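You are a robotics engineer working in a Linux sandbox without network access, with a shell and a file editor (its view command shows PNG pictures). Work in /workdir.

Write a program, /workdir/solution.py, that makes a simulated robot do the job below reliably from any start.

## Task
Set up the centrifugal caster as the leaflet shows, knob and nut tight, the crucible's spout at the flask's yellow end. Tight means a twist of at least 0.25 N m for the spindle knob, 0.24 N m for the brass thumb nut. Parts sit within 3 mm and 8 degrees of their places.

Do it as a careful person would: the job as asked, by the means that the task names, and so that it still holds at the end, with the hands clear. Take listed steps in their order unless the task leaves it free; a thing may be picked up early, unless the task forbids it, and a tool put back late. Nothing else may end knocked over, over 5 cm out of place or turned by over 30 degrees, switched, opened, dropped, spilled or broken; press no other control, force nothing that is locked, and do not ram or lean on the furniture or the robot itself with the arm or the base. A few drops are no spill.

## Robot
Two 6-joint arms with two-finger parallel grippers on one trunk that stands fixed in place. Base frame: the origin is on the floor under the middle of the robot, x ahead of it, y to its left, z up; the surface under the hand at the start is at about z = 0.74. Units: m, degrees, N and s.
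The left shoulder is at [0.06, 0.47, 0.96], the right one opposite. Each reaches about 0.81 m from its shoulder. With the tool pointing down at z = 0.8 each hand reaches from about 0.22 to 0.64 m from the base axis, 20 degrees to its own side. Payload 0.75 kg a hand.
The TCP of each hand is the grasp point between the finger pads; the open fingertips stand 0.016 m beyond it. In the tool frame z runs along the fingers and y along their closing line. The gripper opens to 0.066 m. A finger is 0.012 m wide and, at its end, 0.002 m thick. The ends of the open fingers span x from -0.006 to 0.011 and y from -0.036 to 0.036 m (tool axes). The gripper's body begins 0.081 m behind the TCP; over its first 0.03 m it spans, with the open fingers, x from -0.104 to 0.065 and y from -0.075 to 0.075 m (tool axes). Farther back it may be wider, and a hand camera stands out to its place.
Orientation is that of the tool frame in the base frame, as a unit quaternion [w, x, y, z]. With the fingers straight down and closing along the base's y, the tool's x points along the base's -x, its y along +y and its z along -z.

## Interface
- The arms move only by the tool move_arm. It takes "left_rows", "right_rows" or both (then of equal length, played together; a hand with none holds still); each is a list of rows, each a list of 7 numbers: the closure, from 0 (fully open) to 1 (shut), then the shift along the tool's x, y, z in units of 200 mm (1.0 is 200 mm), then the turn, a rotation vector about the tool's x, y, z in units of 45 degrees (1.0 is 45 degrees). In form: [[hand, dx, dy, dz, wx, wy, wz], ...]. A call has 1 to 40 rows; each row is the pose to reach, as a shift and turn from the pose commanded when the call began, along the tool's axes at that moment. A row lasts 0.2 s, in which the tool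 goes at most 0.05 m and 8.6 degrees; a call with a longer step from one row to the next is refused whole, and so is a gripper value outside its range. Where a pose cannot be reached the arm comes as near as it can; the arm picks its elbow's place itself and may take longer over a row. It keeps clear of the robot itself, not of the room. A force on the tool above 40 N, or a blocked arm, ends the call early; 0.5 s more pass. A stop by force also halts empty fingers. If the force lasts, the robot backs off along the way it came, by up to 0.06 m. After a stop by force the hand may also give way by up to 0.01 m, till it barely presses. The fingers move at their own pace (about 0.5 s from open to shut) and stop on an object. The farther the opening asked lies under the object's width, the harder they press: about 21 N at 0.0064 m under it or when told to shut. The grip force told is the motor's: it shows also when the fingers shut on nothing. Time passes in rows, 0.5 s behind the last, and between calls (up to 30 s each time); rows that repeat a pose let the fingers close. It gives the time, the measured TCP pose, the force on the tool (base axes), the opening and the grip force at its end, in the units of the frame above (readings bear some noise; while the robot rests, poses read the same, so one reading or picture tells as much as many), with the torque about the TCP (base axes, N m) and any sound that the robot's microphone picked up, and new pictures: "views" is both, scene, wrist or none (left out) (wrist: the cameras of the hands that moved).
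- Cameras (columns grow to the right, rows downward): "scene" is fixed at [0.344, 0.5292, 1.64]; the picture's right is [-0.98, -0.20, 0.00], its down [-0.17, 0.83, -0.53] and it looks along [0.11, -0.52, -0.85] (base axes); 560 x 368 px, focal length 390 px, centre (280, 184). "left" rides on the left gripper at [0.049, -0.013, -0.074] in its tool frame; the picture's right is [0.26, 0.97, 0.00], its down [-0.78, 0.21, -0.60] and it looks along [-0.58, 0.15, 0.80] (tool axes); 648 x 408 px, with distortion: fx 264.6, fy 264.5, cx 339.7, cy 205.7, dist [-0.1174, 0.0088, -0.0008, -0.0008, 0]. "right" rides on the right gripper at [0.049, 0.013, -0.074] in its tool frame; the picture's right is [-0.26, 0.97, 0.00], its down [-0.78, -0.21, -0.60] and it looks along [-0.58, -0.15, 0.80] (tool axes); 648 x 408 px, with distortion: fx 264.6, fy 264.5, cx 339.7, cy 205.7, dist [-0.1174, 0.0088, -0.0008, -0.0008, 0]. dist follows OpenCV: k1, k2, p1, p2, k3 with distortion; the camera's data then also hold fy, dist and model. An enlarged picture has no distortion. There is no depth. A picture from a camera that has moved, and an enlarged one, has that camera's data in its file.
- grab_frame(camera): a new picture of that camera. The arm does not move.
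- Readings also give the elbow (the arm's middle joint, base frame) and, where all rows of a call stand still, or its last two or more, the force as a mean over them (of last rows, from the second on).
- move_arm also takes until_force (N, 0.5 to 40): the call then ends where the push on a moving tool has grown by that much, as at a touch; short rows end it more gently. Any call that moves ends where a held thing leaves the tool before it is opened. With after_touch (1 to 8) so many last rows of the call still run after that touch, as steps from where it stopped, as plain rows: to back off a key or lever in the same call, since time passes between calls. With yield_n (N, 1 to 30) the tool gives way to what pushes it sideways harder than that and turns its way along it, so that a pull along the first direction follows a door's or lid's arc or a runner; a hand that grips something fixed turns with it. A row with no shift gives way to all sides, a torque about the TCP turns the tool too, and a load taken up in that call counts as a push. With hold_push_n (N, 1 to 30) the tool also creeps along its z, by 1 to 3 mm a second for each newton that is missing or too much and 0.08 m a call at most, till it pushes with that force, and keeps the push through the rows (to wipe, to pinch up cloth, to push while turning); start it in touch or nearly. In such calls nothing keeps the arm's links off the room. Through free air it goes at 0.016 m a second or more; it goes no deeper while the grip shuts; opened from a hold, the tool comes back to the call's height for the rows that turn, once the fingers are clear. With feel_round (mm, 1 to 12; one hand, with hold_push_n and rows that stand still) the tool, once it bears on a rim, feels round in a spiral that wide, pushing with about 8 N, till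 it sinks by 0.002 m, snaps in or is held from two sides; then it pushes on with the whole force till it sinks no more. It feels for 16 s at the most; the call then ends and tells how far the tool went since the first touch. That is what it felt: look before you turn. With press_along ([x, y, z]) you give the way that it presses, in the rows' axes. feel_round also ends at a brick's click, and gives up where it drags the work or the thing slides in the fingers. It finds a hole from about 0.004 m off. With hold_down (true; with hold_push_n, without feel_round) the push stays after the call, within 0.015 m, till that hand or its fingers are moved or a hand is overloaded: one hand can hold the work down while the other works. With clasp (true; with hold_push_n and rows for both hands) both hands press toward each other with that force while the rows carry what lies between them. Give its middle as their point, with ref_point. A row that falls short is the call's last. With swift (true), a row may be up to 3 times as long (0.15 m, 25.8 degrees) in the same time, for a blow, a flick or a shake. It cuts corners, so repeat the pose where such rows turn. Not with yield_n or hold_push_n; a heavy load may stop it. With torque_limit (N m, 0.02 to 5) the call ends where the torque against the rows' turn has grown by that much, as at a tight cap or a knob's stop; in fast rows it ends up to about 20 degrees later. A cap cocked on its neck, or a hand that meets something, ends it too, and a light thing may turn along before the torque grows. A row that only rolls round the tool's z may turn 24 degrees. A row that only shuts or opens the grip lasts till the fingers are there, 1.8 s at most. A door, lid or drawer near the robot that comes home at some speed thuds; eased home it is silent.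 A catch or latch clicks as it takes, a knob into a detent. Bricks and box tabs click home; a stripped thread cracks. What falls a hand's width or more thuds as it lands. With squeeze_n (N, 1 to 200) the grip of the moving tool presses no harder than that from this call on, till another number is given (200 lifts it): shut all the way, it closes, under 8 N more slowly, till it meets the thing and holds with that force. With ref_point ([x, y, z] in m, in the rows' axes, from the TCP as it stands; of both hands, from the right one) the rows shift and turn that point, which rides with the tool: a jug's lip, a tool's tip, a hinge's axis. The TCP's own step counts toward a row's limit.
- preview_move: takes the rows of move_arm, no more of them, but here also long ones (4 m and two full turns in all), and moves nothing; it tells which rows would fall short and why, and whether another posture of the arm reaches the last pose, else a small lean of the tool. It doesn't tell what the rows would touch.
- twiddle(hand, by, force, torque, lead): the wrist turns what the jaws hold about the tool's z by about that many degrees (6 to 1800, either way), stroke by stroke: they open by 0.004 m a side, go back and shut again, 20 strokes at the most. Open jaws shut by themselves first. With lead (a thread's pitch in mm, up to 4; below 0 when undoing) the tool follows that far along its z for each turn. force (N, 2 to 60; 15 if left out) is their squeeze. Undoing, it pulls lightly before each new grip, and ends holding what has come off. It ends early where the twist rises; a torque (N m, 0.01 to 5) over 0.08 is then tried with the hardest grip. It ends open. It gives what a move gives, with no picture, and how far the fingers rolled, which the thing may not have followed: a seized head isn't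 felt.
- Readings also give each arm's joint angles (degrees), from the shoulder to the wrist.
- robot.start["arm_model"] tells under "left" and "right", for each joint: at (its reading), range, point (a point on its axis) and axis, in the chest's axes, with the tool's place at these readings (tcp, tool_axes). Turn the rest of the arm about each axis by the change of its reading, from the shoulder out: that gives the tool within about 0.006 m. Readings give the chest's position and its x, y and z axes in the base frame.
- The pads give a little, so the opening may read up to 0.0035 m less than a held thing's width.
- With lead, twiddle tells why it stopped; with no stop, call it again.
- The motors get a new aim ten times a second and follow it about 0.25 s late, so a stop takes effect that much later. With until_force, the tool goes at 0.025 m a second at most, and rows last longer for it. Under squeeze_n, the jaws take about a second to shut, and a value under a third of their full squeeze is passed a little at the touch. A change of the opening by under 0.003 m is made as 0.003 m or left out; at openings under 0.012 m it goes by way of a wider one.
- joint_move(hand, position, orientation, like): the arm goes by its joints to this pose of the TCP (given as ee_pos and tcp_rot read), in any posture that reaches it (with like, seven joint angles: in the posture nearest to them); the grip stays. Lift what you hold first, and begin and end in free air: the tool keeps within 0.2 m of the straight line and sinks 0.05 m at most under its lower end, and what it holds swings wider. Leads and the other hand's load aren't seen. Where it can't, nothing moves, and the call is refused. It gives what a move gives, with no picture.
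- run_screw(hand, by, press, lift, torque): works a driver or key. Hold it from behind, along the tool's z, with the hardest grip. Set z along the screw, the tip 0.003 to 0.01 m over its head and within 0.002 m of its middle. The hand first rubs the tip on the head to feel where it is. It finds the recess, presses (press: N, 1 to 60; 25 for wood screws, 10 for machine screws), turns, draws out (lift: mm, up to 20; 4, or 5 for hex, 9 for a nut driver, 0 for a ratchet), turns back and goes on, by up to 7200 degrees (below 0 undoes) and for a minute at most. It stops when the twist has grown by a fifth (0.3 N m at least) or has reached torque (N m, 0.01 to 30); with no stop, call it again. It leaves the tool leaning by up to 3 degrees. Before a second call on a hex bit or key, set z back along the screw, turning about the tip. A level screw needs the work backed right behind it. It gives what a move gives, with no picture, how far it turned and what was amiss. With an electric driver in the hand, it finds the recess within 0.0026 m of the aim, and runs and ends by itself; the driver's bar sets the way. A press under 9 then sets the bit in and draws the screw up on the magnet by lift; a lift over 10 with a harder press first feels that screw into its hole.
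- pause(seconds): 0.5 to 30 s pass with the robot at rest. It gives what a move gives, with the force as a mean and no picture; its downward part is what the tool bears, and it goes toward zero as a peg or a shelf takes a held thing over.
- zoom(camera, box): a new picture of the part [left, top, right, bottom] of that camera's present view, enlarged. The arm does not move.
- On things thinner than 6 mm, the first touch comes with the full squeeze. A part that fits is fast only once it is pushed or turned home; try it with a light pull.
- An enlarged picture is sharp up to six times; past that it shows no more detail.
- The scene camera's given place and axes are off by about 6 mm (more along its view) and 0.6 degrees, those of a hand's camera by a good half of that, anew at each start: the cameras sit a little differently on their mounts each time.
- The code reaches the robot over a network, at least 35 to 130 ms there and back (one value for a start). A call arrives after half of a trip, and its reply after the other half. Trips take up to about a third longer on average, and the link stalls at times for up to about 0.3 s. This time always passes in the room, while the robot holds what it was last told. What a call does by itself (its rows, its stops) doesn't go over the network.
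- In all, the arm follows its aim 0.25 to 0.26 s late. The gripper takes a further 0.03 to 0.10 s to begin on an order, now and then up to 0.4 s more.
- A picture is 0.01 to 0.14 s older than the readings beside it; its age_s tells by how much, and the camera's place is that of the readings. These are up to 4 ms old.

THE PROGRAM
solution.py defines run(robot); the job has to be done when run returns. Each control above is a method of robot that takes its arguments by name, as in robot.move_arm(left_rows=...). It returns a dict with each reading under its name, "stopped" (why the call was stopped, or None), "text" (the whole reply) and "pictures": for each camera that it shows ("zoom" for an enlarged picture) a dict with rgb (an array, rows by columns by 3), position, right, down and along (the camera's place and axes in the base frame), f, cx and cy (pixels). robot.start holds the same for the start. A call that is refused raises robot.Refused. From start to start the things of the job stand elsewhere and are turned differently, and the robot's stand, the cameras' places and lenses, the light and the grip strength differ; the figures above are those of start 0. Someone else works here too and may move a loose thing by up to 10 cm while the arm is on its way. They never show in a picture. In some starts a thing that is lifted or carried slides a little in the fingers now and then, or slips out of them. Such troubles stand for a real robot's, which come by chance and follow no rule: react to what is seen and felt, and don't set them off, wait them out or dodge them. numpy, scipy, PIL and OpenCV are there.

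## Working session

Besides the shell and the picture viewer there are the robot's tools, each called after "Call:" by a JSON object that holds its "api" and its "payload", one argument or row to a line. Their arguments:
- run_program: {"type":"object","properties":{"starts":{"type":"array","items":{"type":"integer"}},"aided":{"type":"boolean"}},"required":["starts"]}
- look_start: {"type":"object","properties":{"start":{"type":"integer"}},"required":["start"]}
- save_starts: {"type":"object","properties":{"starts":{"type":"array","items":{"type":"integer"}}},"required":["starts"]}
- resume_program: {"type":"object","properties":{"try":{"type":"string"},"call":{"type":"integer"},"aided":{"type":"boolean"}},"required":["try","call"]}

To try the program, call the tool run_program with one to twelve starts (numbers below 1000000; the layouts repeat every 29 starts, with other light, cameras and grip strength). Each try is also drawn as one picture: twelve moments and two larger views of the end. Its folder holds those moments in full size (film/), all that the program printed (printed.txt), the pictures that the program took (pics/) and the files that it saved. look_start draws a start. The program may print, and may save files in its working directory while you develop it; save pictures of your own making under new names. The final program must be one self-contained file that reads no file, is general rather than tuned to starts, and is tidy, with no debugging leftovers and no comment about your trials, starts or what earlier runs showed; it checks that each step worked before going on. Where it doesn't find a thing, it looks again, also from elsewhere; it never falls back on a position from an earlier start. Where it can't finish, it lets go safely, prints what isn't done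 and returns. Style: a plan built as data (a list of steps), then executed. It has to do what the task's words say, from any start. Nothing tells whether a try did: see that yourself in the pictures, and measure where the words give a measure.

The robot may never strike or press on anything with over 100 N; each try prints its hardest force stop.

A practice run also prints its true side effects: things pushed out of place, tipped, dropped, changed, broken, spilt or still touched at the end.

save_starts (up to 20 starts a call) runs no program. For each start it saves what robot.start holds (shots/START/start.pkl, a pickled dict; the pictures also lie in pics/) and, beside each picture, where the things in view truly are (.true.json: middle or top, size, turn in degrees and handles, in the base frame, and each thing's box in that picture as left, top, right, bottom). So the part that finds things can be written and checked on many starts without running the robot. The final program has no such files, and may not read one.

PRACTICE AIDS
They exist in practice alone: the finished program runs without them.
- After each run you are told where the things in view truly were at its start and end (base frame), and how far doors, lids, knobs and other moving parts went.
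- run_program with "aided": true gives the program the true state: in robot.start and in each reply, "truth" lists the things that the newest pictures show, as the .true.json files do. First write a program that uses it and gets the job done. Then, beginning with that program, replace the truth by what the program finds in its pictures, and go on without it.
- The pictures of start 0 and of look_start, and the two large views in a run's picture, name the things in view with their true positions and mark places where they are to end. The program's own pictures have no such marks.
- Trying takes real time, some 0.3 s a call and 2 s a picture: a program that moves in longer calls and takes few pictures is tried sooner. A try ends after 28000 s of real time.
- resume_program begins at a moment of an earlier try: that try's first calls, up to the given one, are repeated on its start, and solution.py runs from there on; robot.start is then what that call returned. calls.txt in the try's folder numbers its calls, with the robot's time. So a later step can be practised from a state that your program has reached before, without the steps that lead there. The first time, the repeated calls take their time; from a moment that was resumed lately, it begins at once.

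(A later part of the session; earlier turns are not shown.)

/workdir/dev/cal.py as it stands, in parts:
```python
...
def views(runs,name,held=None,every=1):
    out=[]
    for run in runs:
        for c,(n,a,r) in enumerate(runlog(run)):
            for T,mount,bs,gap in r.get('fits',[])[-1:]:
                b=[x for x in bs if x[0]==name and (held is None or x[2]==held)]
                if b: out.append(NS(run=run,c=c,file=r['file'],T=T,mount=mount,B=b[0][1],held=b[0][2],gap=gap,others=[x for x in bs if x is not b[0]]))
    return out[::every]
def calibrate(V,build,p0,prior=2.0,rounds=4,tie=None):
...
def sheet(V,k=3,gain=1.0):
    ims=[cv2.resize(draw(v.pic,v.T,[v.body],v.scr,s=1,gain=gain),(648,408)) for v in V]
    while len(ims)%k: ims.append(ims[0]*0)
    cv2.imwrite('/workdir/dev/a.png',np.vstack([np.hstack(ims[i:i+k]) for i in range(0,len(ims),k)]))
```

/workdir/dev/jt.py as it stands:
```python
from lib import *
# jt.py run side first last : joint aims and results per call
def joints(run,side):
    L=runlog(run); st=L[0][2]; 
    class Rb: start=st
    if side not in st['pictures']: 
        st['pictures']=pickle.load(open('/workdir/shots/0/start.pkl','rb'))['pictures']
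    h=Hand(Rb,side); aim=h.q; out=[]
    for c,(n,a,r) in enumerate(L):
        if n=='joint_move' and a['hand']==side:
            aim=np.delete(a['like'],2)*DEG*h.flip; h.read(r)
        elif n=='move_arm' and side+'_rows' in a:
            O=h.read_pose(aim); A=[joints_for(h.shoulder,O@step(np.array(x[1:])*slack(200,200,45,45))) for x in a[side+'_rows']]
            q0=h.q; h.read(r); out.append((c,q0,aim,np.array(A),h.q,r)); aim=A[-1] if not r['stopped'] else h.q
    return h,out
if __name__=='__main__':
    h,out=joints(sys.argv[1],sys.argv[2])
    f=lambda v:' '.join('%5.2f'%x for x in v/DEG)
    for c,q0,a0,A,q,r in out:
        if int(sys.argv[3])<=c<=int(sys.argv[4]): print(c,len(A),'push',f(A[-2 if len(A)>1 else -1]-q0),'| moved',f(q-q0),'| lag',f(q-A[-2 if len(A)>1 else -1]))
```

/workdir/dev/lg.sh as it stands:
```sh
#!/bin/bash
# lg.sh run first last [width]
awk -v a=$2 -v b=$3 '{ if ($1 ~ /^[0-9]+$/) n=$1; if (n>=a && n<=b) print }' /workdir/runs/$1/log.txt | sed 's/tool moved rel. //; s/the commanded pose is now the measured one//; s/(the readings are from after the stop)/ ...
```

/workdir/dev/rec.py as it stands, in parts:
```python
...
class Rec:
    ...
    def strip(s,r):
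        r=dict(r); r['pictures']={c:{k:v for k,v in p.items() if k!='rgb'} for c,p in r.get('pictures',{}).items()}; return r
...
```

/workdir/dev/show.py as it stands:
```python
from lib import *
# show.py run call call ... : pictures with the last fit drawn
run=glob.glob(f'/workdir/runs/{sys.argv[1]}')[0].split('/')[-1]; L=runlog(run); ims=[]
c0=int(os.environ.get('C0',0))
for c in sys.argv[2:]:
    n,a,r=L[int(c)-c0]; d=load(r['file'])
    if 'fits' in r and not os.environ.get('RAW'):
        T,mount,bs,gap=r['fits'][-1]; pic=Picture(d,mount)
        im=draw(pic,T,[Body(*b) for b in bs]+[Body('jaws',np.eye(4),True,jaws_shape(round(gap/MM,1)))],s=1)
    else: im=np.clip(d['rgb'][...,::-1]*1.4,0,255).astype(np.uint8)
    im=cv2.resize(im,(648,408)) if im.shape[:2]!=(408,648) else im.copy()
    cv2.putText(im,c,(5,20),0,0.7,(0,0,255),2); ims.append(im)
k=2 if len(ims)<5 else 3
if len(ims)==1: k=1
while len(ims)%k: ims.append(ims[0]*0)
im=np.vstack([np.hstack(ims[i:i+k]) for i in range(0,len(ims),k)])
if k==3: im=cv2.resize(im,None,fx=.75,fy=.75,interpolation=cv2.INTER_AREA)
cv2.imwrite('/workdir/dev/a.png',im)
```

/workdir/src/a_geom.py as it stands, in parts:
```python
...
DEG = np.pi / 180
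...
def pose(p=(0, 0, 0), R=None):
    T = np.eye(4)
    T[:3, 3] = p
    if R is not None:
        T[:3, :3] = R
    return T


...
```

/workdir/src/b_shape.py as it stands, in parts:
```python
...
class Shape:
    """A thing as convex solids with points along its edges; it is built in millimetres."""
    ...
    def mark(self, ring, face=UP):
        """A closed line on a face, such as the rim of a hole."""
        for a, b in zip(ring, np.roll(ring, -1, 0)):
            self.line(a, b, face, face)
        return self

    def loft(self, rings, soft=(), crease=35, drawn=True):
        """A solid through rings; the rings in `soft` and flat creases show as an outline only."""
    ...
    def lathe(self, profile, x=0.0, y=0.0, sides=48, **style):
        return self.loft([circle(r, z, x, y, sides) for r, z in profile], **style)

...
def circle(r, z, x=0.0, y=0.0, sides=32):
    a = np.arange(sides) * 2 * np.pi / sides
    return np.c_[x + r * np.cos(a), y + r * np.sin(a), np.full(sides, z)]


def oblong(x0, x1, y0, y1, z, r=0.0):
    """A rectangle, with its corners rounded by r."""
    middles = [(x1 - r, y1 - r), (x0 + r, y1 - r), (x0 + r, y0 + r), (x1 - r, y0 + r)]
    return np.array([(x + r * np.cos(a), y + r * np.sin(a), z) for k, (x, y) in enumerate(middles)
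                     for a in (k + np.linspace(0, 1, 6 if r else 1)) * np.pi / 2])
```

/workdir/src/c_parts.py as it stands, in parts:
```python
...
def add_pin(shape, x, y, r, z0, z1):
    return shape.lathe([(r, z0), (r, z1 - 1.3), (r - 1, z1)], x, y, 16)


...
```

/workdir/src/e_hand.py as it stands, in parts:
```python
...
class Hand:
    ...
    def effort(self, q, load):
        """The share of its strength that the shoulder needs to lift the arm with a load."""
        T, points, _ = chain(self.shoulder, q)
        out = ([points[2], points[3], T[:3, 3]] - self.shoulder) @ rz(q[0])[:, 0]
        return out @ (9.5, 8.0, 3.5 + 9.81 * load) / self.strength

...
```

```bash
cd /workdir && cat > dev/sum.sh <<'E'
#!/bin/bash
grep -E "^(==|TAKE|[a-z])|INSPECT|STOPPED|SOUND" /workdir/runs/$1/log.txt | sed 's/ true \[\[.*//; s/the commanded pose is now the measured one//; s/(the readings are from after the stop)//' | cut -c1-${2:-150}
E
chmod +x dev/sum.sh; dev/lg.sh 025_start5 54 100 200; cd dev; python3 show.py 025_start5 68 70 72 698
```

```text
  55 l follow 18 to (280.0 420.0 1060.0) miss (-0.6 -0.2 -0.2)(0.1 -0.1 -0.2) F(-0.3 -0.2 -0.5) M[0.02, 0.16, 0.0] gap 66.0/0.0
  57 r follow 5 to (280.0 -420.0 1060.0) miss (0.4 0.2 -0.6)(-0.1 0.1 -0.0) F(0.4 0.2 0.0) M[0.01, -0.08, 0.01] gap 66.0/0.0
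== DONE find parts: call 58 t=85.8
== DONE make room for arm: call 58 t=85.8
TAKE arm l cost 5.8 w40 lean 32 cant -8 slant 0 at (251.2 49.9 740.0) to (455.6 2.5 802.0)
  59 l grip 54 F(-0.6 1.7 -0.7) M[-0.05, -0.02, -0.02] gap 54.1/0.1
  60 l follow 25 to (252.5 28.2 821.9) miss (0.9 -0.3 0.9)(-0.2 0.1 0.0) F(-0.6 0.6 -0.2) M[-0.11, -0.09, 0.1] gap 54.1/0.1
  61 l pic38 arm ok=True sup 0.83/478 (-0.4 0.3 -1.3)(-0.2 0.2 0.2)
  62 l follow 4 to (252.7 27.1 785.9) miss (1.1 2.0 -0.8)(0.3 0.0 0.0) F(-1.9 3.4 1.3) M[0.0, -0.02, -0.02] gap 54.1/0.1
  63 l pic39 arm ok=True sup 0.88/484 (-0.3 -0.1 -0.4)(0.1 0.0 0.0)
  64 l follow 2 to (252.9 27.6 766.0) miss (0.7 -0.6 0.2)(0.1 -0.1 -0.0) F(-0.4 1.5 -0.2) M[0.01, -0.13, 0.11] gap 54.1/0.2
  65 l pic40 arm ok=True sup 0.89/485 (-0.1 -0.3 0.5)(-0.0 0.0 -0.0)
  66 l follow 2 to (253.0 27.8 761.9) miss (0.2 -0.4 -0.4)(0.0 -0.2 -0.2) F(-1.3 0.3 1.5) M[-0.08, -0.19, 0.05] gap 54.1/0.1
  67 l grip 0 F(-0.4 -0.6 0.3) M[0.08, -0.04, -0.02] gap 40.5/33.6
  68 l follow 3 to (253.1 27.1 783.7) miss (-1.1 0.4 -5.4)(0.5 0.6 0.1) F(0.2 0.9 -7.7) M[0.0, 0.16, -0.01] gap 40.1/33.0
  69 l pic41 held arm sup 0.91/441 change (1.0 -0.8 0.8)(2.5 -0.6 -1.7) at (250.1 49.7 755.8) tilt 3.4 true [[0.251, 0.035, 0.789] y-89.0 t3 z[0.754, 0.823]]
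  70 l follow 2 to (252.4 26.8 798.4) miss (-0.1 1.1 -4.6)(0.3 0.4 0.4) F(-0.9 2.2 -6.7) M[0.0, 0.01, 0.0] gap 40.1/33.0
  71 l follow 12 to (450.3 -14.9 892.7) miss (0.2 -2.8 4.4)(-0.5 -0.2 -0.3) F(-7.1 5.9 -6.5) M[0.01, -0.15, 0.05] gap 40.1/32.9
  72 l pic42 held arm sup 0.93/441 change (-0.1 0.0 0.1)(0.0 0.0 0.0) at (450.3 4.4 874.2) tilt 0.6 true [[0.449, -0.008, 0.905] y-90.0 t0 z[0.871, 0.939]]
  72 l pic42 base ok=False sup 0.23/57 (0.0 -0.0 0.0)(-0.0 0.0 0.0)
fit the arm: the caster's base does not show as it should
== RECOVER: call 72 t=112.0
  73 l follow 6 to (450.7 -18.3 957.1) miss (1.7 -1.1 -11.0)(0.3 0.5 -0.1) F(4.9 -3.6 -7.5) M[-0.06, 0.02, 0.02] gap 40.1/33.0
  74 l follow 1 to (452.4 -19.4 946.1) miss (0.3 -1.6 1.3)(-0.5 -0.3 -0.2) F(3.8 -2.9 -4.5) M[0.22, 0.07, -0.11] gap 40.1/33.4
   STOPPED move_arm stopped in row 6 (left hand): the force on the tool passed its limit at 40 N ; 
  75 l follow 14 to (261.0 -22.8 782.7) miss (152.1 8.7 74.1)(4.3 3.9 -1.1) F(-7.2 8.1 -4.7) M[-0.11, -0.06, 0.02] gap 39.9/33.0
fit the arm: the left arm stopped: stopped in row 6 (left hand): the force on the tool passed its limit at 40 N ; 
== RECOVER: call 75 t=117.4
   STOPPED move_arm stopped in row 8 (left hand): the arm was blocked; 
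  76 l follow 6 to (413.1 -14.2 916.8) miss (1.4 -2.6 -30.6)(0.9 1.2 0.1) F(0.2 -0.4 -1.8) M[0.12, 0.09, -0.05] gap 40.1/33.7
fit the arm: the left arm stopped: stopped in row 8 (left hand): the arm was blocked; 
== RECOVER: call 76 t=119.4
  77 l follow 6 to (414.5 -16.8 946.2) miss (0.3 -1.5 -22.0)(0.7 0.9 0.1) F(21.6 -20.8 -7.1) M[0.13, 0.06, -0.07] gap 40.1/32.7
  79 l follow 1 to (415.1 -18.8 924.5) miss (0.1 -0.2 0.6)(-0.1 -0.1 0.0) F(-5.0 4.0 -7.7) M[-0.04, -0.18, 0.06] gap 40.1/33.5
   STOPPED move_arm stopped in row 6 (left hand): the force on the tool passed its limit at 40 N ; 
  80 l follow 13 to (261.0 -22.8 782.7) miss (109.4 10.6 49.4)(9.0 8.4 -1.0) F(-5.1 7.7 -3.3) M[-0.1, -0.01, 0.08] gap 39.8/32.9
fit the arm: the left arm stopped: stopped in row 6 (left hand): the force on the tool passed its limit at 40 N ; 
== RECOVER: call 80 t=125.7
   STOPPED move_arm stopped in row 7 (left hand): the arm was blocked; 
  81 l follow 6 to (370.4 -12.3 892.2) miss (0.1 0.7 -39.6)(1.6 1.6 0.0) F(1.8 -3.1 -1.7) M[0.11, 0.03, -0.07] gap 39.9/33.1
fit the arm: the left arm stopped: stopped in row 7 (left hand): the arm was blocked; 
== RECOVER: call 81 t=127.7
   STOPPED move_arm stopped in row 8 (left hand): the arm was blocked; 
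  82 l follow 6 to (370.5 -11.6 912.5) miss (-1.6 0.2 -38.2)(1.2 1.5 -0.1) F(1.7 -1.8 -2.5) M[0.1, 0.06, -0.04] gap 39.9/33.6
fit the arm: the left arm stopped: stopped in row 8 (left hand): the arm was blocked; 
== RECOVER: call 82 t=129.7
   STOPPED move_arm stopped in row 10 (left hand): the arm was blocked; 
  83 l follow 7 to (369.0 -11.4 934.3) miss (-1.8 0.2 -26.8)(1.3 1.5 -0.1) F(-2.7 2.0 -3.2) M[-0.1, -0.01, 0.04] gap 39.9/32.4
fit the arm: the left arm stopped: stopped in row 10 (left hand): the arm was blocked; 
== RECOVER: call 83 t=132.2
  84 l follow 6 to (367.2 -11.2 967.5) miss (-0.0 -1.2 -0.3)(-0.2 0.2 -0.1) F(1.1 -0.5 -9.1) M[-0.12, -0.11, 0.04] gap 39.9/32.9
  86 l follow 1 to (367.6 -12.9 967.2) miss (0.0 -0.1 1.1)(-0.0 -0.0 -0.1) F(-5.1 5.7 -8.1) M[-0.07, -0.16, 0.02] gap 39.9/32.8
  87 l follow 13 to (261.0 -22.8 782.7) miss (0.7 -0.9 1.6)(-0.2 -0.2 0.2) F(1.0 -0.8 -5.0) M[0.17, 0.09, -0.09] gap 39.9/32.4
  88 l pic43 held arm sup 0.87/427 change (0.5 -0.5 3.4)(3.6 -6.3 -1.7) at (259.9 -3.1 758.3) tilt 7.5 true [[0.262, -0.014, 0.792] y-89.0 t7 z[0.74, 0.845]]
  89 l follow 6 to (260.1 -24.2 761.4) miss (1.4 -2.2 2.4)(-0.4 -0.3 0.1) F(2.1 -2.6 -4.3) M[0.23, 0.08, -0.08] gap 39.9/32.8
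  90 l grip 50 F(0.2 -2.5 0.6) M[0.09, 0.07, -0.03] gap 50.0/0.1
  91 l follow 4 to (261.6 -26.5 793.8) miss (-2.0 3.0 -5.1)(0.7 0.4 -0.2) F(-1.1 1.8 -1.8) M[-0.04, -0.01, 0.05] gap 50.0/0.1
  92 l pic44 arm ok=True sup 0.87/484 (-1.0 0.4 0.1)(-0.2 0.1 -0.1)
TAKE arm r cost 2.8 w40 lean 20 cant 4 slant 0 at (262.6 -3.3 740.0) to (455.6 2.5 802.0)
  93 r grip 54 F(0.9 -0.2 1.0) M[0.06, 0.04, 0.04] gap 54.1/0.0
  94 l follow 24 to (280.0 420.0 1060.0) miss (-1.3 -0.2 -0.3)(-0.2 0.0 0.0) F(0.7 -0.5 1.9) M[0.03, 0.19, 0.02] gap 50.0/0.1
  95 r follow 23 to (263.6 -27.5 819.9) miss (-0.3 1.2 -1.8)(-0.0 0.0 -0.0) F(1.1 1.9 -0.2) M[-0.07, 0.03, 0.01] gap 54.1/0.1
  96 r pic45 arm ok=True sup 0.78/467 (0.1 -0.6 -0.5)(0.2 0.1 -0.3)
  97 r follow 4 to (263.7 -26.3 783.9) miss (0.4 0.2 -0.5)(-0.0 -0.2 0.0) F(-1.8 -2.3 0.0) M[0.05, -0.07, -0.01] gap 54.1/0.0
  98 r pic46 arm ok=True sup 0.86/468 (0.2 -0.1 0.1)(0.1 -0.1 -0.0)
  99 r follow 2 to (263.8 -25.9 763.9) miss (0.4 0.7 -0.4)(0.0 -0.1 0.0) F(-1.8 -2.8 -0.2) M[0.12, -0.04, -0.08] gap 54.1/0.0
  100 r pic47 arm ok=True sup 0.84/472 (-0.1 0.0 0.0)(-0.0 0.0 -0.0)Traceback (most recent call last):
  File "/workdir/dev/show.py", line 6, in <module>
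    n,a,r=L[int(c)-c0]; d=load(r['file'])
                               ~^^^^^^^^
KeyError: 'file'
```

```bash
cd /workdir; dev/lg.sh 025_start5 692 700 200;  dev/lg.sh 025_start19 96 125 200; dev/lg.sh 025_start6 288 296 200; cd dev; python3 show.py 025_start5 72 698; cp a.png b.png; python3 show.py 025_start19 104 122; python3 -c "
import cv2,numpy as np
cv2.imwrite('a.png',np.vstack([cv2.imread('b.png'),cv2.imread('a.png')]))"
```

```text
  692 r pic196 held crucible sup 0.75/253 change (0.0 0.0 -0.0)(0.0 0.2 -0.0) at (460.2 -65.0 832.5) tilt 1.0 true [[0.461, -0.068, 0.847] y-90.0 t1 z[0.829, 0.866]]
  692 r pic196 arm ok=True sup 0.63/190 (-0.2 0.1 0.6)(-0.1 -0.0 -0.1)
  693 r rub 4.5 (4.5 0.3 1.5)->(3.7 1.8 1.6) tilt 0.9 F(2.5 2.0 9.0) M[0.02, -0.25, -0.09] gap 37.1/32.7
  694 r pic197 held crucible sup 0.77/253 change (0.1 -0.1 -0.1)(0.1 0.3 -0.0) at (460.2 -64.7 833.2) tilt 1.0 true [[0.461, -0.068, 0.847] y-90.0 t1 z[0.829, 0.866]]
  694 r pic197 arm ok=True sup 0.64/187 (-0.3 -0.0 0.1)(-0.2 -0.0 -0.1)
  695 r rub 6.0 (4.2 0.3 2.0)->(4.3 2.1 1.6) tilt 1.2 F(-0.7 -0.4 7.9) M[0.21, -0.36, -0.01] gap 37.2/33.0
  696 r pic198 held crucible sup 0.78/253 change (0.2 -0.1 -0.2)(0.2 0.6 -0.1) at (461.0 -64.6 832.7) tilt 1.3 true [[0.462, -0.068, 0.847] y-90.0 t1 z[0.829, 0.866]]
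  696 r pic198 arm ok=True sup 0.64/187 (0.1 0.2 0.3)(-0.1 -0.0 -0.0)
  697 r rub 4.0 (5.1 0.7 1.9)->(3.9 2.2 2.0) tilt 1.2 F(-2.3 -2.3 7.7) M[0.06, -0.4, -0.05] gap 37.2/33.2
  698 r pic199 held crucible sup 0.75/253 change (0.3 0.0 -0.1)(0.0 0.7 -0.0) at (460.7 -64.1 833.0) tilt 0.9 true [[0.461, -0.068, 0.847] y-89.0 t1 z[0.829, 0.865]]
  698 r pic199 arm ok=False sup 0.54/190 (-0.0 0.0 -0.0)(0.0 -0.0 0.0)
fit the crucible: the caster's arm does not show as it should
== RECOVER: call 698 t=1184.8
  699 l grip 60 F(-0.1 1.7 -0.5) M[-0.04, 0.03, -0.02] gap 59.7/0.1
  700 r follow 7 to (460.4 -63.8 922.3) miss (0.9 0.3 1.3)(-0.0 -0.3 0.1) F(-0.8 0.1 -0.3) M[-0.05, -0.11, 0.01] gap 37.2/33.3
  96 l pic52 held small weight sup 0.90/160 change (0.1 0.0 0.0)(0.0 0.0 -0.0) at (619.3 198.9 761.7) tilt 0.1 true [[0.626, 0.203, 0.767] y116.0 t0 z[0.761, 0.774]]
  97 l follow 6 to (619.1 200.8 757.7) miss (0.7 -1.8 1.8)(-0.3 -0.4 -0.1) F(7.4 -3.3 0.5) M[0.06, 0.14, -0.03] gap 38.5/33.0
  98 l grip 50 F(-0.7 1.2 -0.6) M[-0.05, -0.12, 0.02] gap 50.4/0.1
  99 l follow 4 to (619.8 199.1 789.5) miss (-1.2 0.6 -3.7)(0.0 0.4 0.2) F(0.8 -0.9 -2.4) M[0.05, -0.05, 0.02] gap 50.4/0.0
  100 l pic53 small weight ok=True sup 0.97/186 (-0.2 0.2 -0.0)(-0.1 0.0 0.1)
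== DONE make room for arm: call 100 t=145.5
TAKE arm r cost 5.1 w40 lean 20 cant 0 slant 0 at (414.1 -68.9 740.0) to (400.0 -75.0 740.0)
  101 r grip 54 F(-0.9 0.7 0.5) M[-0.03, -0.02, 0.0] gap 54.4/0.1
  102 l follow 18 to (280.0 420.0 1060.0) miss (0.3 -1.0 -0.1)(0.1 0.0 -0.1) F(1.5 -0.3 2.6) M[-0.03, 0.13, -0.01] gap 50.4/0.1
  103 r follow 24 to (410.6 -45.2 818.1) miss (1.3 -0.3 0.1)(-0.0 0.1 0.1) F(-0.1 1.0 -0.6) M[0.07, -0.1, -0.06] gap 54.4/0.1
  104 r pic54 arm ok=False sup 0.50/484 (-0.0 0.0 0.0)(0.0 0.0 0.0)
fit the arm: the arm is not where it was
== RECOVER: call 104 t=157.8
  105 l grip 62 F(1.3 -0.9 0.4) M[0.04, 0.1, -0.03] gap 62.6/0.0
  106 r grip 66 F(5.9 4.1 -1.0) M[-0.13, 0.21, 0.04] gap 65.9/0.2
  107 r follow 6 to (412.5 -45.5 878.3) miss (-0.4 -0.6 -5.0)(-0.1 0.2 0.1) F(7.1 6.4 -0.5) M[-0.17, 0.14, 0.06] gap 65.9/0.1
  108 r follow 24 to (360.0 -100.0 1020.0) miss (-0.1 0.6 -2.5)(-0.1 0.1 0.0) F(2.2 2.6 0.6) M[-0.1, 0.07, -0.06] gap 65.9/0.1
  110 r pic56 base ok=True sup 0.81/326 (-0.3 -0.1 -0.1)(-0.0 0.1 -0.0)
TAKE arm r cost 12.0 w44 lean 48 cant -4 slant 0 at (398.6 33.8 740.0) to (599.0 3.2 802.0)
  112 r grip 62 F(-0.8 -1.4 -1.6) M[0.09, -0.09, -0.02] gap 61.9/0.0
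  113 r follow 27 to (400.9 5.1 819.6) miss (0.4 0.2 2.7)(0.2 -0.5 0.1) F(2.3 0.7 -0.2) M[-0.07, -0.05, -0.01] gap 61.9/0.1
  114 r pic58 arm ok=True sup 0.76/454 (1.2 -1.6 -0.8)(-0.9 -0.2 -0.5)
  115 r follow 4 to (399.9 4.0 783.6) miss (-0.5 0.2 1.0)(-0.2 -0.1 0.1) F(1.2 0.4 0.7) M[-0.01, -0.06, -0.01] gap 61.9/0.1
  116 r pic59 arm ok=True sup 0.76/499 (0.5 0.0 0.3)(0.0 0.0 -0.1)
  117 r follow 3 to (399.4 4.0 763.5) miss (-1.3 -0.8 -2.0)(-0.5 0.2 0.1) F(-0.7 -0.3 0.8) M[-0.07, -0.07, -0.06] gap 61.9/0.0
  118 r pic60 arm ok=True sup 0.83/499 (0.1 -0.3 0.3)(0.1 -0.0 0.1)
  119 r follow 2 to (399.3 4.6 759.5) miss (0.3 0.5 0.1)(0.0 -0.1 0.2) F(-0.3 -1.6 -1.1) M[0.04, 0.0, -0.01] gap 61.9/0.1
  120 r grip 0 F(3.1 3.1 0.2) M[0.1, 0.19, 0.03] gap 40.3/33.1
  121 r follow 3 to (400.3 5.7 782.5) miss (1.4 0.8 -2.6)(0.1 0.1 -0.2) F(3.1 2.0 -8.0) M[-0.09, -0.05, -0.14] gap 40.0/31.3
  122 r pic61 held arm sup 0.30/124 change (0.0 0.0 0.0)(0.0 0.0 0.0) at (397.8 33.9 759.7) tilt 0.1 true [[0.411, 0.025, 0.792] y-95.0 t2 z[0.758, 0.826]]
fit the arm: the arm does not show in the fingers
== RECOVER: call 122 t=185.4
  123 l grip 66 F(-1.5 0.9 -1.9) M[-0.04, -0.19, 0.0] gap 65.5/0.0
  124 r follow 6 to (400.4 6.3 840.2) miss (2.2 0.2 -2.0)(-0.1 0.3 -0.4) F(-1.1 -1.4 -6.0) M[-0.07, -0.01, -0.07] gap 40.0/31.5
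  125 r follow 1 to (402.6 6.6 838.2) miss (0.3 0.6 0.7)(0.1 -0.1 0.1) F(-5.2 -4.0 -4.8) M[-0.07, -0.15, -0.14] gap 40.0/31.3
  288 swing -7 M 0.57 gap 39.5
  289 swing -8 M 0.73 gap 39.8
  290 l grip 58 F(6.0 -6.8 -1.7) M[0.02, 0.05, 0.07] gap 57.7/0.1
  291 l follow 5 to (449.9 34.9 871.2) miss (0.8 0.2 1.5)(-0.1 -0.3 0.1) F(-2.2 3.7 -0.9) M[-0.06, -0.03, -0.03] gap 57.7/0.0
== DONE tighten knob: call 291 t=521.3
TAKE large weight l cost 0.3 w52 lean -4 cant 0 slant 0 at (281.3 326.5 740.0) to (452.9 155.6 815.1)
  292 l grip 66 F(-3.5 3.4 -1.3) M[-0.09, -0.13, -0.05] gap 65.8/0.0
  293 l follow 18 to (284.8 324.3 816.6) miss (0.3 -0.5 0.7)(0.1 -0.1 0.0) F(-1.1 0.1 0.8) M[0.0, 0.0, 0.01] gap 65.8/0.1
  294 l pic101 large weight ok=False sup 0.00/0 (0.0 0.0 0.0)(0.0 -0.0 0.0)
fit the large weight: the large weight is not where it was
== RECOVER: call 294 t=527.7
  295 l follow 6 to (285.2 323.6 877.2) miss (0.6 -0.8 1.7)(-0.1 -0.2 0.1) F(0.7 -1.0 0.4) M[0.04, 0.06, -0.01] gap 65.8/0.2
  296 l follow 11 to (220.0 330.0 1020.0) miss (-0.7 -0.2 -0.5)(-0.2 -0.3 -0.0) F(-1.3 1.2 -3.2) M[-0.11, -0.08, -0.05] gap 65.8/0.1
TAKE large weight l cost 0.3 w52 lean -4 cant 0 slant 0 at (280.7 326.4 740.0) to (452.9 155.6 815.1)
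```

View /workdir/dev/a.png

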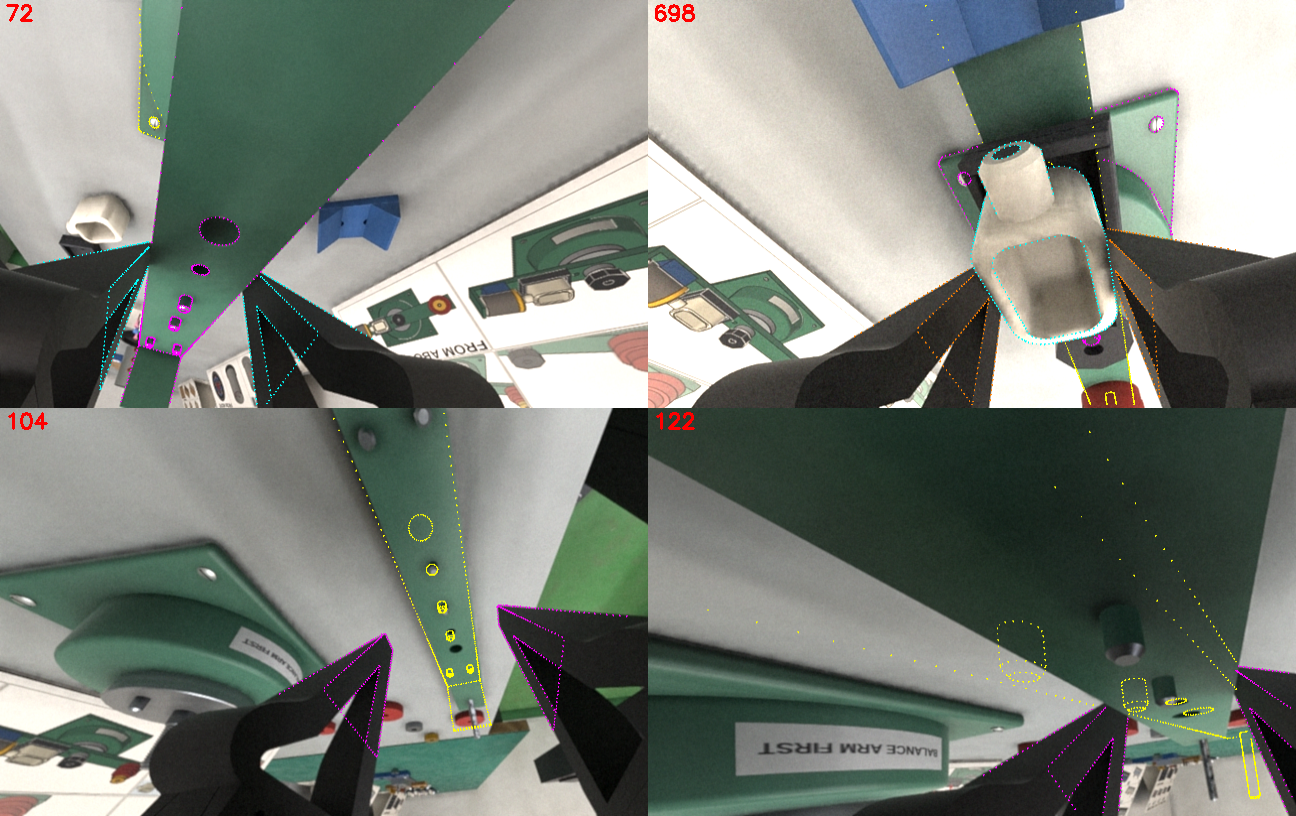

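```bash
cd /workdir; for s in 2 4 5 6 7; do echo "start $s"; awk '/swing -[0-9] /{printf "%s ", $5} /swing -[0-9][0-9]+ /{printf "[%s] ", $5} /swing [0-9]/{printf "| "} /DONE tighten/{print "\n"}' runs/025_start$s/log.txt | sed 's/\] | \[/ /g; s/0\././g' | grep .; done; dev/lg.sh 025_start5 683 692 170
```

```text
start 2
[.16 .19 .14 .16 .17 .16 .17 .13 .13 .15 .16 .14 .15 .14 .15 .12 .15 .17 .17] | .17 .16 .16 .22 .33 .32 .41 .38 .66 .86 
[.09 .07 .09 .11 .07 .0 .09 .1 .1 .02 .06 .09 .02 .07 .06] | .03 .02 .0 .01 .03 .07 .08 .03 .05 .05 .1 .02 .07 .09 .04 .03 | .01 .03 .03 .04 .06 .07 .06 .08 .09 .02 .06 .05 .12 .08 .08 .08 | .03 .04 .05 .05 .05 .06 .07 .04 .0 .06 .07 .04 .04 .05 .08 .11 | .12 .15 .21 .24 .34 .44 .41 .33 .25 .24 .53 .37 .28 .14 .52 .39 | .26 .06 .52 .4 .29 .13 .45 .42 .27 .16 .52 .41 .31 .21 .41 .45 
start 4
[.1 .08 .12 .16 .07 .11 .08 .13 .09 .1 .12 .17 .1 .11 .13] | .11 .1 .08 .09 .09 .03 .01 .06 .06 .06 .09 .09 .03 .11 .09 .09 | .08 .11 .11 .08 .07 .07 .03 .02 .06 .08 .01 .04 .11 .13 .07 .12 | .11 .09 .1 .05 .06 .06 .04 .04 .03 .05 .1 .09 .08 .1 .07 .19 | .26 .46 .65 .85 
[.04 .06 .08 .09 .07 .07 .12 .07 .09 .11 .09 .08 .09 .11 .05] | .02 .0 .05 .06 .04 .01 .02 .04 .05 .09 .07 .1 .07 .08 .06 .03 | .05 .05 .01 .05 .08 .05 .05 .1 .07 .04 .06 .0 .09 .08 .0 .06 | .03 .08 .06 .03 .07 .03 .04 .01 .06 .07 .07 .09 .09 .17 .06 .09 | .08 .13 .19 .17 .34 .45 .49 .32 .16 .26 .54 .32 .2 .21 .56 .38 | .18 .13 .49 .33 .18 .1 .42 .37 .23 .09 .51 .38 .27 .09 .5 .41 
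start 5
[.14 .12 .13 .12 .11 .1 .11 .11 .07 .12 .09 .07 .0 .12 .03 .09] | .09 .12 .08 .1 .06 .03 .05 .0 .04 .07 .07 .08 .1 .11 .08 .09 | .14 .11 .07 .08 .08 .02 .02 .03 .03 .09 .07 .12 .08 .08 .12 .11 | .19 .27 .39 .66 .81 
[.05 .1 .09 .09 .1 .08 .05 .08 .09 .05 .06 .08 .07 .09 .09] | .04 .01 .1 .03 .04 .03 .02 .05 .09 .09 .12 .07 .06 .11 .08 .11 | .0 .07 .02 .04 .11 .05 .08 .05 .05 .09 .07 .07 .06 .08 .06 .09 | .03 .02 .09 .05 .07 .09 .09 .1 .05 .11 .1 .11 .1 .11 .12 .13 | .13 .11 .19 .23 .33 .46 .56 .41 .21 .22 .5 .41 .23 .11 .58 .43 | .22 .11 .52 .37 .17 .12 .49 .43 .33 .11 .48 .47 .34 .13 .44 .45 
start 6
[.07 .05 .07 .09 .04 .04 .05 .07 .09 .07 .03 .07 .06 .06 .1 .05 .09] | .07 .08 .05 .07 .04 .02 .08 .03 .03 .04 .05 .11 .07 .06 .07 .13 | .24 .38 .57 .73 
[.03 .08 .08 .07 .09 .07 .08 .05 .05 .08 .04 .02 .05 .04 .03] | .05 .07 .03 .07 .05 .08 .05 .04 .06 .06 .09 .06 .05 .09 .06 .03 | -.01 .02 .01 .04 .06 .03 .08 .06 .07 .11 .05 .04 .08 .05 .08 .12 | .06 -.01 .03 .05 .07 .08 .06 .06 .07 .05 .12 .09 .08 .11 .09 .06 | .11 .06 .18 .18 .29 .42 .41 .29 .19 .14 .42 .31 .14 .07 .45 .25 | .1 .12 .44 .3 .22 .05 .46 .32 .22 .03 .45 .32 .23 .03 .38 .38 
start 7
[.04 .1 .08 .08 .06 .08 .1 .1 .08 .08 .07 .03 .09 .09 .11 .09] | .06 .03 .05 .07 .03 -.02 .08 .06 .05 .02 .07 .05 .08 .08 .07 .08 | .05 .07 .05 .02 .04 .03 .02 .08 .02 .02 .06 .05 .05 .06 .17 .3 | .44 .65 .8 
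  683 r follow 14 to (454.9 -65.3 891.3) miss (-0.2 -0.9 1.2)(-0.2 -0.2 -0.0) F(-6.6 -5.3 -3.4) M[0.1, -0.13, 0.01] gap 37.1/34.1
  684 r pic192 held crucible sup 0.77/253 change (0.2 0.1 -0.3)(-0.1 0.3 0.0) at (455.8 -68.4 862.6) tilt 0.8 true [[0.457, -0.072, 0.878] y-90.0 t1 z[0.859, 0.896]]
  684 r pic192 arm ok=True sup 0.80/186 (-0.0 0.2 0.3)(0.1 -0.0 0.1)
  685 r follow 2 to (455.4 -64.7 878.0) miss (0.2 0.5 -1.4)(-0.2 0.0 -0.2) F(3.4 4.6 -1.0) M[-0.11, 0.07, 0.0] gap 37.1/32.9
  686 r pic193 held crucible sup 0.77/253 change (0.0 0.1 -0.1)(-0.0 -0.0 -0.0) at (456.7 -65.7 847.0) tilt 0.5 true [[0.458, -0.069, 0.862] y-90.0 t1 z[0.843, 0.88]]
  686 r pic193 arm ok=True sup 0.84/176 (-0.2 -0.6 0.1)(-0.1 0.0 -0.0)
  687 r follow 3 to (455.5 -64.5 867.8) miss (-0.5 0.4 -0.8)(0.1 0.2 0.1) F(-0.2 -0.1 -2.4) M[0.08, -0.06, 0.03] gap 37.1/33.4
  688 r pic194 held crucible sup 0.76/253 change (0.1 -0.0 -0.0)(0.0 0.1 0.0) at (455.7 -65.9 837.3) tilt 0.3 true [[0.457, -0.069, 0.852] y-89.0 t0 z[0.833, 0.87]]
  688 r pic194 arm ok=True sup 0.83/175 (0.5 0.4 -0.1)(-0.0 -0.0 -0.0)
  689 r rub 0.0 (0.7 -0.4 5.5)->(1.8 1.1 1.3) tilt 0.4 F(-7.9 -7.7 4.4) M[0.01, -0.21, -0.04] gap 37.1/32.6
  690 r pic195 held crucible sup 0.78/253 change (0.1 0.0 -0.0)(-0.0 0.1 -0.0) at (458.1 -65.3 833.1) tilt 0.5 true [[0.459, -0.069, 0.848] y-90.0 t1 z[0.829, 0.866]]
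  690 r pic195 arm ok=True sup 0.78/187 (-0.3 0.0 0.2)(-0.0 0.0 -0.0)
  691 r rub 3.5 (2.3 -0.0 1.6)->(3.9 1.6 1.1) tilt 0.9 F(4.3 5.1 10.5) M[-0.11, -0.11, -0.09] gap 37.1/32.9
  692 r pic196 held crucible sup 0.75/253 change (0.0 0.0 -0.0)(0.0 0.2 -0.0) at (460.2 -65.0 832.5) tilt 1.0 true [[0.461, -0.068, 0.847] y-90.0 t1 z[0.829, 0.866]]
  692 r pic196 arm ok=True sup 0.63/190 (-0.2 0.1 0.6)(-0.1 -0.0 -0.1)
```

```bash
cd /workdir/dev; cat > t31.py <<'E'
from jt import *
for run,side,a,b in (('025_start5','left',67,88),('025_start19','right',120,140),('025_start5','right',102,108),('025_start2','right',225,240)):
    h,out=joints(run,side)
    for c,q0,a0,A,q,r in out:
        if a<=c<=b and (A[:,1]-q0[1]).min()<-3.5*DEG: print(run,c,'rows',len(A),'effort %.2f %.2f'%(h.effort(q0,.55),h.effort(q,.55)),'asked %.1f moved %.1f'%((A[:,1].min()-q0[1])/DEG,(q[1]-q0[1])/DEG),(r['stopped'] or '')[:17])
E
python3 t31.py; cd ..; cat runs/025_*/log.txt | grep -E "pic[0-9]+ " | grep -v "ok=False" | sed -E 's/.*pic[0-9]+ ([a-z ]+) (ok=True )?sup ([0-9.]+)\/([0-9]+).*/\1,\3/' | python3 -c "
import sys,collections,numpy as np
D=collections.defaultdict(list)
for l in sys.stdin:
    k,v=l.strip().split(','); D[k].append(float(v))
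for k,v in sorted(D.items()): print(k,len(v),np.percentile(v,[0,5,50]).round(2))"
```

```text
025_start5 68 rows 5 effort 0.79 0.79 asked -6.1 moved -2.4 
025_start5 70 rows 4 effort 0.79 0.78 asked -5.6 moved -2.2 
025_start5 71 rows 14 effort 0.78 1.04 asked -3.7 moved 17.6 
025_start5 73 rows 8 effort 1.04 1.04 asked -5.4 moved 0.1 
025_start5 75 rows 16 effort 1.04 1.01 asked -17.3 moved -0.8 stopped in row 6 
025_start5 76 rows 9 effort 1.01 1.02 asked -7.3 moved 0.0 stopped in row 8 
025_start5 77 rows 9 effort 1.02 1.02 asked -5.8 moved 0.0 
025_start5 80 rows 15 effort 1.02 0.98 asked -16.2 moved -0.7 stopped in row 6 
025_start5 81 rows 9 effort 0.98 0.99 asked -8.1 moved -0.2 stopped in row 7 
025_start5 82 rows 9 effort 0.99 0.99 asked -7.3 moved -0.2 stopped in row 8 
025_start5 83 rows 10 effort 0.99 0.99 asked -6.3 moved -0.2 stopped in row 10
025_start5 84 rows 9 effort 0.99 0.99 asked -4.6 moved 0.1 
025_start5 87 rows 16 effort 1.00 0.87 asked -16.0 moved -9.0 
025_start19 121 rows 5 effort 0.95 0.94 asked -6.6 moved -2.5 
025_start19 124 rows 8 effort 0.94 0.92 asked -11.5 moved -7.5 
025_start19 128 rows 9 effort 0.95 0.93 asked -11.4 moved -7.3 
025_start19 132 rows 9 effort 0.95 0.93 asked -11.4 moved -7.6 
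025_start19 136 rows 8 effort 0.95 0.93 asked -11.4 moved -7.4 
025_start19 140 rows 8 effort 0.94 0.93 asked -11.4 moved -7.5 
025_start5 103 rows 5 effort 0.83 0.83 asked -6.0 moved -2.4 
025_start5 105 rows 5 effort 0.83 0.82 asked -8.0 moved -4.4 
025_start5 106 rows 13 effort 0.82 1.01 asked -3.9 moved 14.8 
025_start2 231 rows 5 effort 0.80 0.79 asked -6.2 moved -2.9 
arm 296 [0.58 0.67 0.79]
base 154 [0.56 0.7  0.83]
carriage 20 [0.64 0.64 0.74]
collar 20 [0.8  0.82 0.86]
cradle 24 [0.82 0.85 0.92]
crucible 68 [0.75 0.79 0.87]
flask 4 [0.87 0.87 0.92]
held arm 54 [0.28 0.3  0.87]
held carriage 23 [0.65 0.66 0.75]
held collar 26 [0.83 0.87 0.94]
held cradle 24 [0.76 0.78 0.91]
held crucible 117 [0.71 0.72 0.76]
held flask 10 [0.82 0.83 0.9 ]
held knob 26 [0.82 0.84 0.93]
held large weight 45 [0.79 0.81 0.92]
held nut 20 [0.91 0.91 0.97]
held small weight 24 [0.84 0.85 0.92]
knob 131 [0.76 0.81 0.95]
large weight 48 [0.73 0.8  0.98]
nut 108 [0.79 0.9  0.94]
small weight 23 [0.66 0.75 0.95]
```

```bash
cd /workdir/dev; cat cal.py; cat ../src/a_geom.py | sed -n 1,94p; sed -n 1,113p ../src/b_shape.py
```

```text
from lib import *
from scipy.optimize import least_squares
def views(runs,name,held=None,every=1):
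    out=[]
    for run in runs:
        for c,(n,a,r) in enumerate(runlog(run)):
            for T,mount,bs,gap in r.get('fits',[])[-1:]:
                b=[x for x in bs if x[0]==name and (held is None or x[2]==held)]
                if b: out.append(NS(run=run,c=c,file=r['file'],T=T,mount=mount,B=b[0][1],held=b[0][2],gap=gap,others=[x for x in bs if x is not b[0]]))
    return out[::every]
def calibrate(V,build,p0,prior=2.0,rounds=4,tie=None):
    p=np.array(p0,float)
    for v in V: v.pic=Picture(load(v.file),v.mount); v.scr=[Body('jaws',np.eye(4),True,jaws_shape(round(v.gap/MM,1)))]+[Body(*x) for x in v.others]
    for rnd in range(rounds):
        S=build(p); D=np.array([(build(p+1e-7*e).edges[:,:3]-S.edges[:,:3])/1e-7 for e in np.eye(len(p))])
        from scipy.spatial import cKDTree
        tree=cKDTree(S.edges[:,:3]); A=np.eye(len(p))/prior**2; g=(p0-p)/prior**2; sups=[]
        for v in V:
            b=Body('x',v.B,v.held,S); fit([v.pic],v.T,slack(),{b:slack(3,3,0.5,2)},v.scr,8); v.B=b.T; sups.append(b.support); v.body=b
            pts,uv,nm=outline(v.pic,v.T,b,v.scr,900); w=max(1.0,5/1.6**rnd); stride=1+(w>2.5)
            off,st=v.pic.edges_across(uv,nm,stride,6); sh=st*np.exp(-.5*(off/w)**2); sh*=st/(sh.sum(1,keepdims=True)+.15)/(1.5*w)**2
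            C=in_camera(v.pic,v.T,b); X=apply(C,pts); own=(np.c_[nm,-(nm*X[:,:2]).sum(1)/X[:,2]]*v.pic.f/X[:,2:])@C[:3,:3]
            J=np.c_[own,np.cross(pts,own),np.einsum('pnk,nk->np',D[:,tree.query(pts)[1]],own)]
            M=J.T@(J*sh.sum(1)[:,None]); y=J.T@(sh*off).sum(1); M[:6,:6]+=np.diag(1/slack(3,3,.5,2)**2)
            K=M[6:,:6]@np.linalg.inv(M[:6,:6]); A+=M[6:,6:]-K@M[:6,6:]; g+=y[6:]-K@y[:6]
        p=p+np.linalg.solve(A,g); print(rnd,'sup %.2f min %.2f'%(np.mean(sups),min(sups)),p.round(2),flush=True)
    return p
def sheet(V,k=3,gain=1.0):
    ims=[cv2.resize(draw(v.pic,v.T,[v.body],v.scr,s=1,gain=gain),(648,408)) for v in V]
    while len(ims)%k: ims.append(ims[0]*0)
    cv2.imwrite('/workdir/dev/a.png',np.vstack([np.hstack(ims[i:i+k]) for i in range(0,len(ims),k)]))
from collections import Counter, namedtuple
from contextlib import contextmanager, suppress
from functools import cached_property, lru_cache
from heapq import heappop, heappush
from itertools import dropwhile, islice, product
from operator import itemgetter

import cv2
import numpy as np
from scipy.spatial import ConvexHull
from scipy.spatial.transform import Rotation

MM = 0.001
DEG = np.pi / 180
BENCH = 0.74
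UP = np.array([0.0, 0.0, 1.0])


# ------------------------------------------------------------------ poses

def rx(a):
    c, s = np.cos(a), np.sin(a)
    return np.array([[1, 0, 0], [0, c, -s], [0, s, c]])


def ry(a):
    c, s = np.cos(a), np.sin(a)
    return np.array([[c, 0, s], [0, 1, 0], [-s, 0, c]])


def rz(a):
    c, s = np.cos(a), np.sin(a)
    return np.array([[c, -s, 0], [s, c, 0], [0, 0, 1]])


def turn(vector):
    return cv2.Rodrigues(np.asarray(vector, float))[0]


def rotvec(R):
    return Rotation.from_matrix(R).as_rotvec()


def pose(p=(0, 0, 0), R=None):
    T = np.eye(4)
    T[:3, 3] = p
    if R is not None:
        T[:3, :3] = R
    return T


def inv(T):
    return pose(-T[:3, :3].T @ T[:3, 3], T[:3, :3].T)


def apply(T, points):
    return np.asarray(points) @ T[:3, :3].T + T[:3, 3]


def step(x):
    """The pose of a shift and a rotation vector."""
    return pose(x[:3], turn(x[3:]))


def between(A, B):
    """The shift and the rotation vector that lead from A to B, in A's axes."""
    D = inv(A) @ B
    return np.r_[D[:3, 3], rotvec(D[:3, :3])]


def raised(T, dz):
    return pose(UP * dz) @ T


def norm(v):
    return np.linalg.norm(v, axis=-1)


def unit(v):
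    return v / np.maximum(norm(v), 1e-12)[..., None]


def wrap(a, period=2 * np.pi):
    return (a + period / 2) % period - period / 2


def yaw_of(T):
    return np.arctan2(T[1, 0], T[0, 0])


def tilt_of(T):
    return np.arccos(np.clip(T[2, 2], -1, 1))


# ------------------------------------------------------------------ shapes

Solid = namedtuple("Solid", "planes corners middle radius")


class Shape:
    """A thing as convex solids with points along its edges; it is built in millimetres."""

    def __init__(self, spacing=1.5):
        self.spacing = spacing
        self.solids = []
        self.edges = np.zeros((0, 13))

    def line(self, a, b, face1=UP, face2=UP, outline_only=False):
        a, b = np.asarray(a, float), np.asarray(b, float)
        count = max(1, int(norm(b - a) / self.spacing + 0.37))
        points = a + (b - a) * ((np.arange(count) + 0.5) / count)[:, None]
        rest = np.tile(np.r_[unit(b - a), face1, face2, outline_only], (count, 1))
        self.edges = np.vstack([self.edges, np.c_[points * MM, rest]])
        return self

    def mark(self, ring, face=UP):
        """A closed line on a face, such as the rim of a hole."""
        for a, b in zip(ring, np.roll(ring, -1, 0)):
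            self.line(a, b, face, face)
        return self

    def loft(self, rings, soft=(), crease=35, drawn=True):
        """A solid through rings; the rings in `soft` and flat creases show as an outline only."""
        rings = np.asarray(rings, float)
        thinned = rings[:, ::max(1, rings.shape[1] // 16)].reshape(-1, 3) * MM
        planes = np.unique(ConvexHull(thinned).equations.round(6), axis=0)
        self.solids.append(Solid(planes, thinned, thinned.mean(0), norm(thinned - thinned.mean(0)).max()))
        if not drawn:
            return self
        ahead = np.roll(rings, -1, 1)
        sides = unit(np.cross(ahead[1:] - rings[:-1], rings[1:] - ahead[:-1]))
        caps = unit(np.cross(rings, ahead).sum(1))[:, None] * np.ones_like(rings)
        faces = np.concatenate([-caps[:1], sides, caps[-1:]])
        faces *= np.sign(caps[0, 0] @ (rings[-1].mean(0) - rings[0].mean(0)))
        for k, ring in enumerate(rings):
            for i, corner in enumerate(ring):
                self.line(corner, ahead[k, i], faces[k, i], faces[k + 1, i], k in soft)
                if k:
                    f, g = faces[k, i], faces[k, i - 1]
                    self.line(rings[k - 1, i], corner, f, g, f @ g > np.cos(crease * DEG))
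        return self

    def lathe(self, profile, x=0.0, y=0.0, sides=48, **style):
        return self.loft([circle(r, z, x, y, sides) for r, z in profile], **style)

    def box(self, x0, x1, y0, y1, z0, z1, **style):
        return self.loft([oblong(x0, x1, y0, y1, z) for z in (z0, z1)], **style)

    def joined(self, other, T):
        """This shape together with another one at T."""
        both, R = Shape(), T[:3, :3]
        both.solids = self.solids + [Solid(planes @ inv(T), apply(T, corners), apply(T, middle), radius)
                                     for planes, corners, middle, radius in other.solids]
        both.edges = np.vstack([self.edges, np.c_[
            apply(T, other.edges[:, :3]), (other.edges[:, 3:12].reshape(-1, 3) @ R.T).reshape(-1, 9), other.edges[:, 12]]])
        return both

    @cached_property
    def corners(self):
        return np.vstack([solid.corners for solid in self.solids])

    @cached_property
    def skin(self):
        """Points all over the thing, to test for collisions."""
        thinned = self.edges[np.unique((self.edges[:, :3] / (5 * MM)).round(), axis=0, return_index=True)[1], :3]
        return np.vstack([self.corners, thinned])

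    def facing(self, eye):
        """The edge points, with their directions, that face an eye."""
        ray = eye - self.edges[:, :3]
        a, b = (ray * self.edges[:, 6:9]).sum(1) > 0, (ray * self.edges[:, 9:12]).sum(1) > 0
        return self.edges[np.where(self.edges[:, 12] > 0, a ^ b, a | b), :6]

    def hides(self, eye, points, margin):
        """Which of the points the thing, grown by a margin, hides from an eye."""
        hidden = np.zeros(len(points), bool)
        rays = unit(points - eye)
        for planes, _, middle, radius in self.solids:
            along = rays @ (middle - eye)
            near = np.flatnonzero((norm(middle - eye) ** 2 - along ** 2 < (radius + abs(margin)) ** 2) & ~hidden)
            start = points[near] @ planes[:, :3].T + planes[:, 3] - margin
            slope = planes[:, :3] @ eye + planes[:, 3] - margin - start + 1e-12
            cut = -start / slope
            hidden[near] = (np.where(slope < 0, cut, 0).max(1, initial=0)
                            < np.where(slope > 0, cut, 1).min(1, initial=1))
        return hidden

    def distance(self, points, far=0.05):
        """A lower bound of the nearest point's distance from the thing; below 0 inside it."""
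        for planes, _, middle, radius in self.solids:
            near = points[((points - middle) ** 2).sum(1) < (radius + max(far, 0)) ** 2]
            far = (near @ planes[:, :3].T + planes[:, 3]).max(1).min(initial=far)
        return far


def circle(r, z, x=0.0, y=0.0, sides=32):
    a = np.arange(sides) * 2 * np.pi / sides
    return np.c_[x + r * np.cos(a), y + r * np.sin(a), np.full(sides, z)]


def oblong(x0, x1, y0, y1, z, r=0.0):
    """A rectangle, with its corners rounded by r."""
    middles = [(x1 - r, y1 - r), (x0 + r, y1 - r), (x0 + r, y0 + r), (x1 - r, y0 + r)]
    return np.array([(x + r * np.cos(a), y + r * np.sin(a), z) for k, (x, y) in enumerate(middles)
                     for a in (k + np.linspace(0, 1, 6 if r else 1)) * np.pi / 2])
```

```bash
cd /workdir; cp -r src bak/src_03; cd dev; cat > t32.py <<'E'
from cal import *
runs=['025_start%d'%s for s in (2,4,5,6,7)]
V=[v for v in views(runs,'base') if not any(o[0] in('nut','arm','large weight','small weight') and not o[2] for o in v.others)]
print(len(V))
# add the arm as a screen where it is on
for v in V:
    if any(o[0] in('collar','knob') for o in v.others): v.others.append(('arm',v.B@pose((0,0,.062)),False))
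V=[v for v in V if not v.others or any(o[2] for o in v.others)][::2]
def build(p):
    s = Shape(3)
    s.loft([oblong(e - 80, 80 - e, e - 70, 70 - e, z, 3 - 0.9 * e) for e, z in
            ((2.5, 0), (0.75, 0.75), (0, 2.5), (0, 7.5), (0.75, 9.25), (2.5, 10))], soft=range(6))
    s.lathe([(p[0], 10), (p[1], 42.4), (p[2], 45), (48, 50)], soft=(1, 2, 3))
    s.spacing = 1.5
    s.lathe([(p[3], 50), (p[3], p[4])], sides=32, soft=(0,))
    s.spacing = 1
    s.lathe([(5.5, 62), (5.5, 69), (5, 70.5)], sides=16, soft=(1, 2))
    for x, y, z in oblong(-p[5], p[5], -p[6], p[6], p[7]):
        s.mark(circle(p[8], z, x, y, 16))
    return add_pin(add_pin(s, 0, 0, p[9], 69, p[10]), 24, 0, 3, 62, 71)
print(len(V))
calibrate(V,build,[62.1,60.8,60,36,62,67.5,57.5,11.2,3.8,4.7,100],prior=1)
sheet([v for v in V if v.others][::4][:6])
E
time python3 t32.py
```

```text
98
49
0 sup 0.79 min 0.54 [61.88 60.86 60.23 35.94 62.12 67.44 57.77 10.21  2.61  4.33 99.66]
1 sup 0.78 min 0.55 [61.77 60.77 60.2  35.84 62.36 67.14 57.78 10.03  2.35  4.3  99.83]
2 sup 0.78 min 0.56 [61.95 60.82 60.14 35.9  62.29 67.18 57.98  9.58  2.44  4.45 99.89]
3 sup 0.79 min 0.58 [62.17 60.85 60.07 35.98 62.09 67.5  57.5  11.2   3.8   4.58 99.85]
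real	0m6.275s
user	0m6.002s
sys	0m0.393s
```

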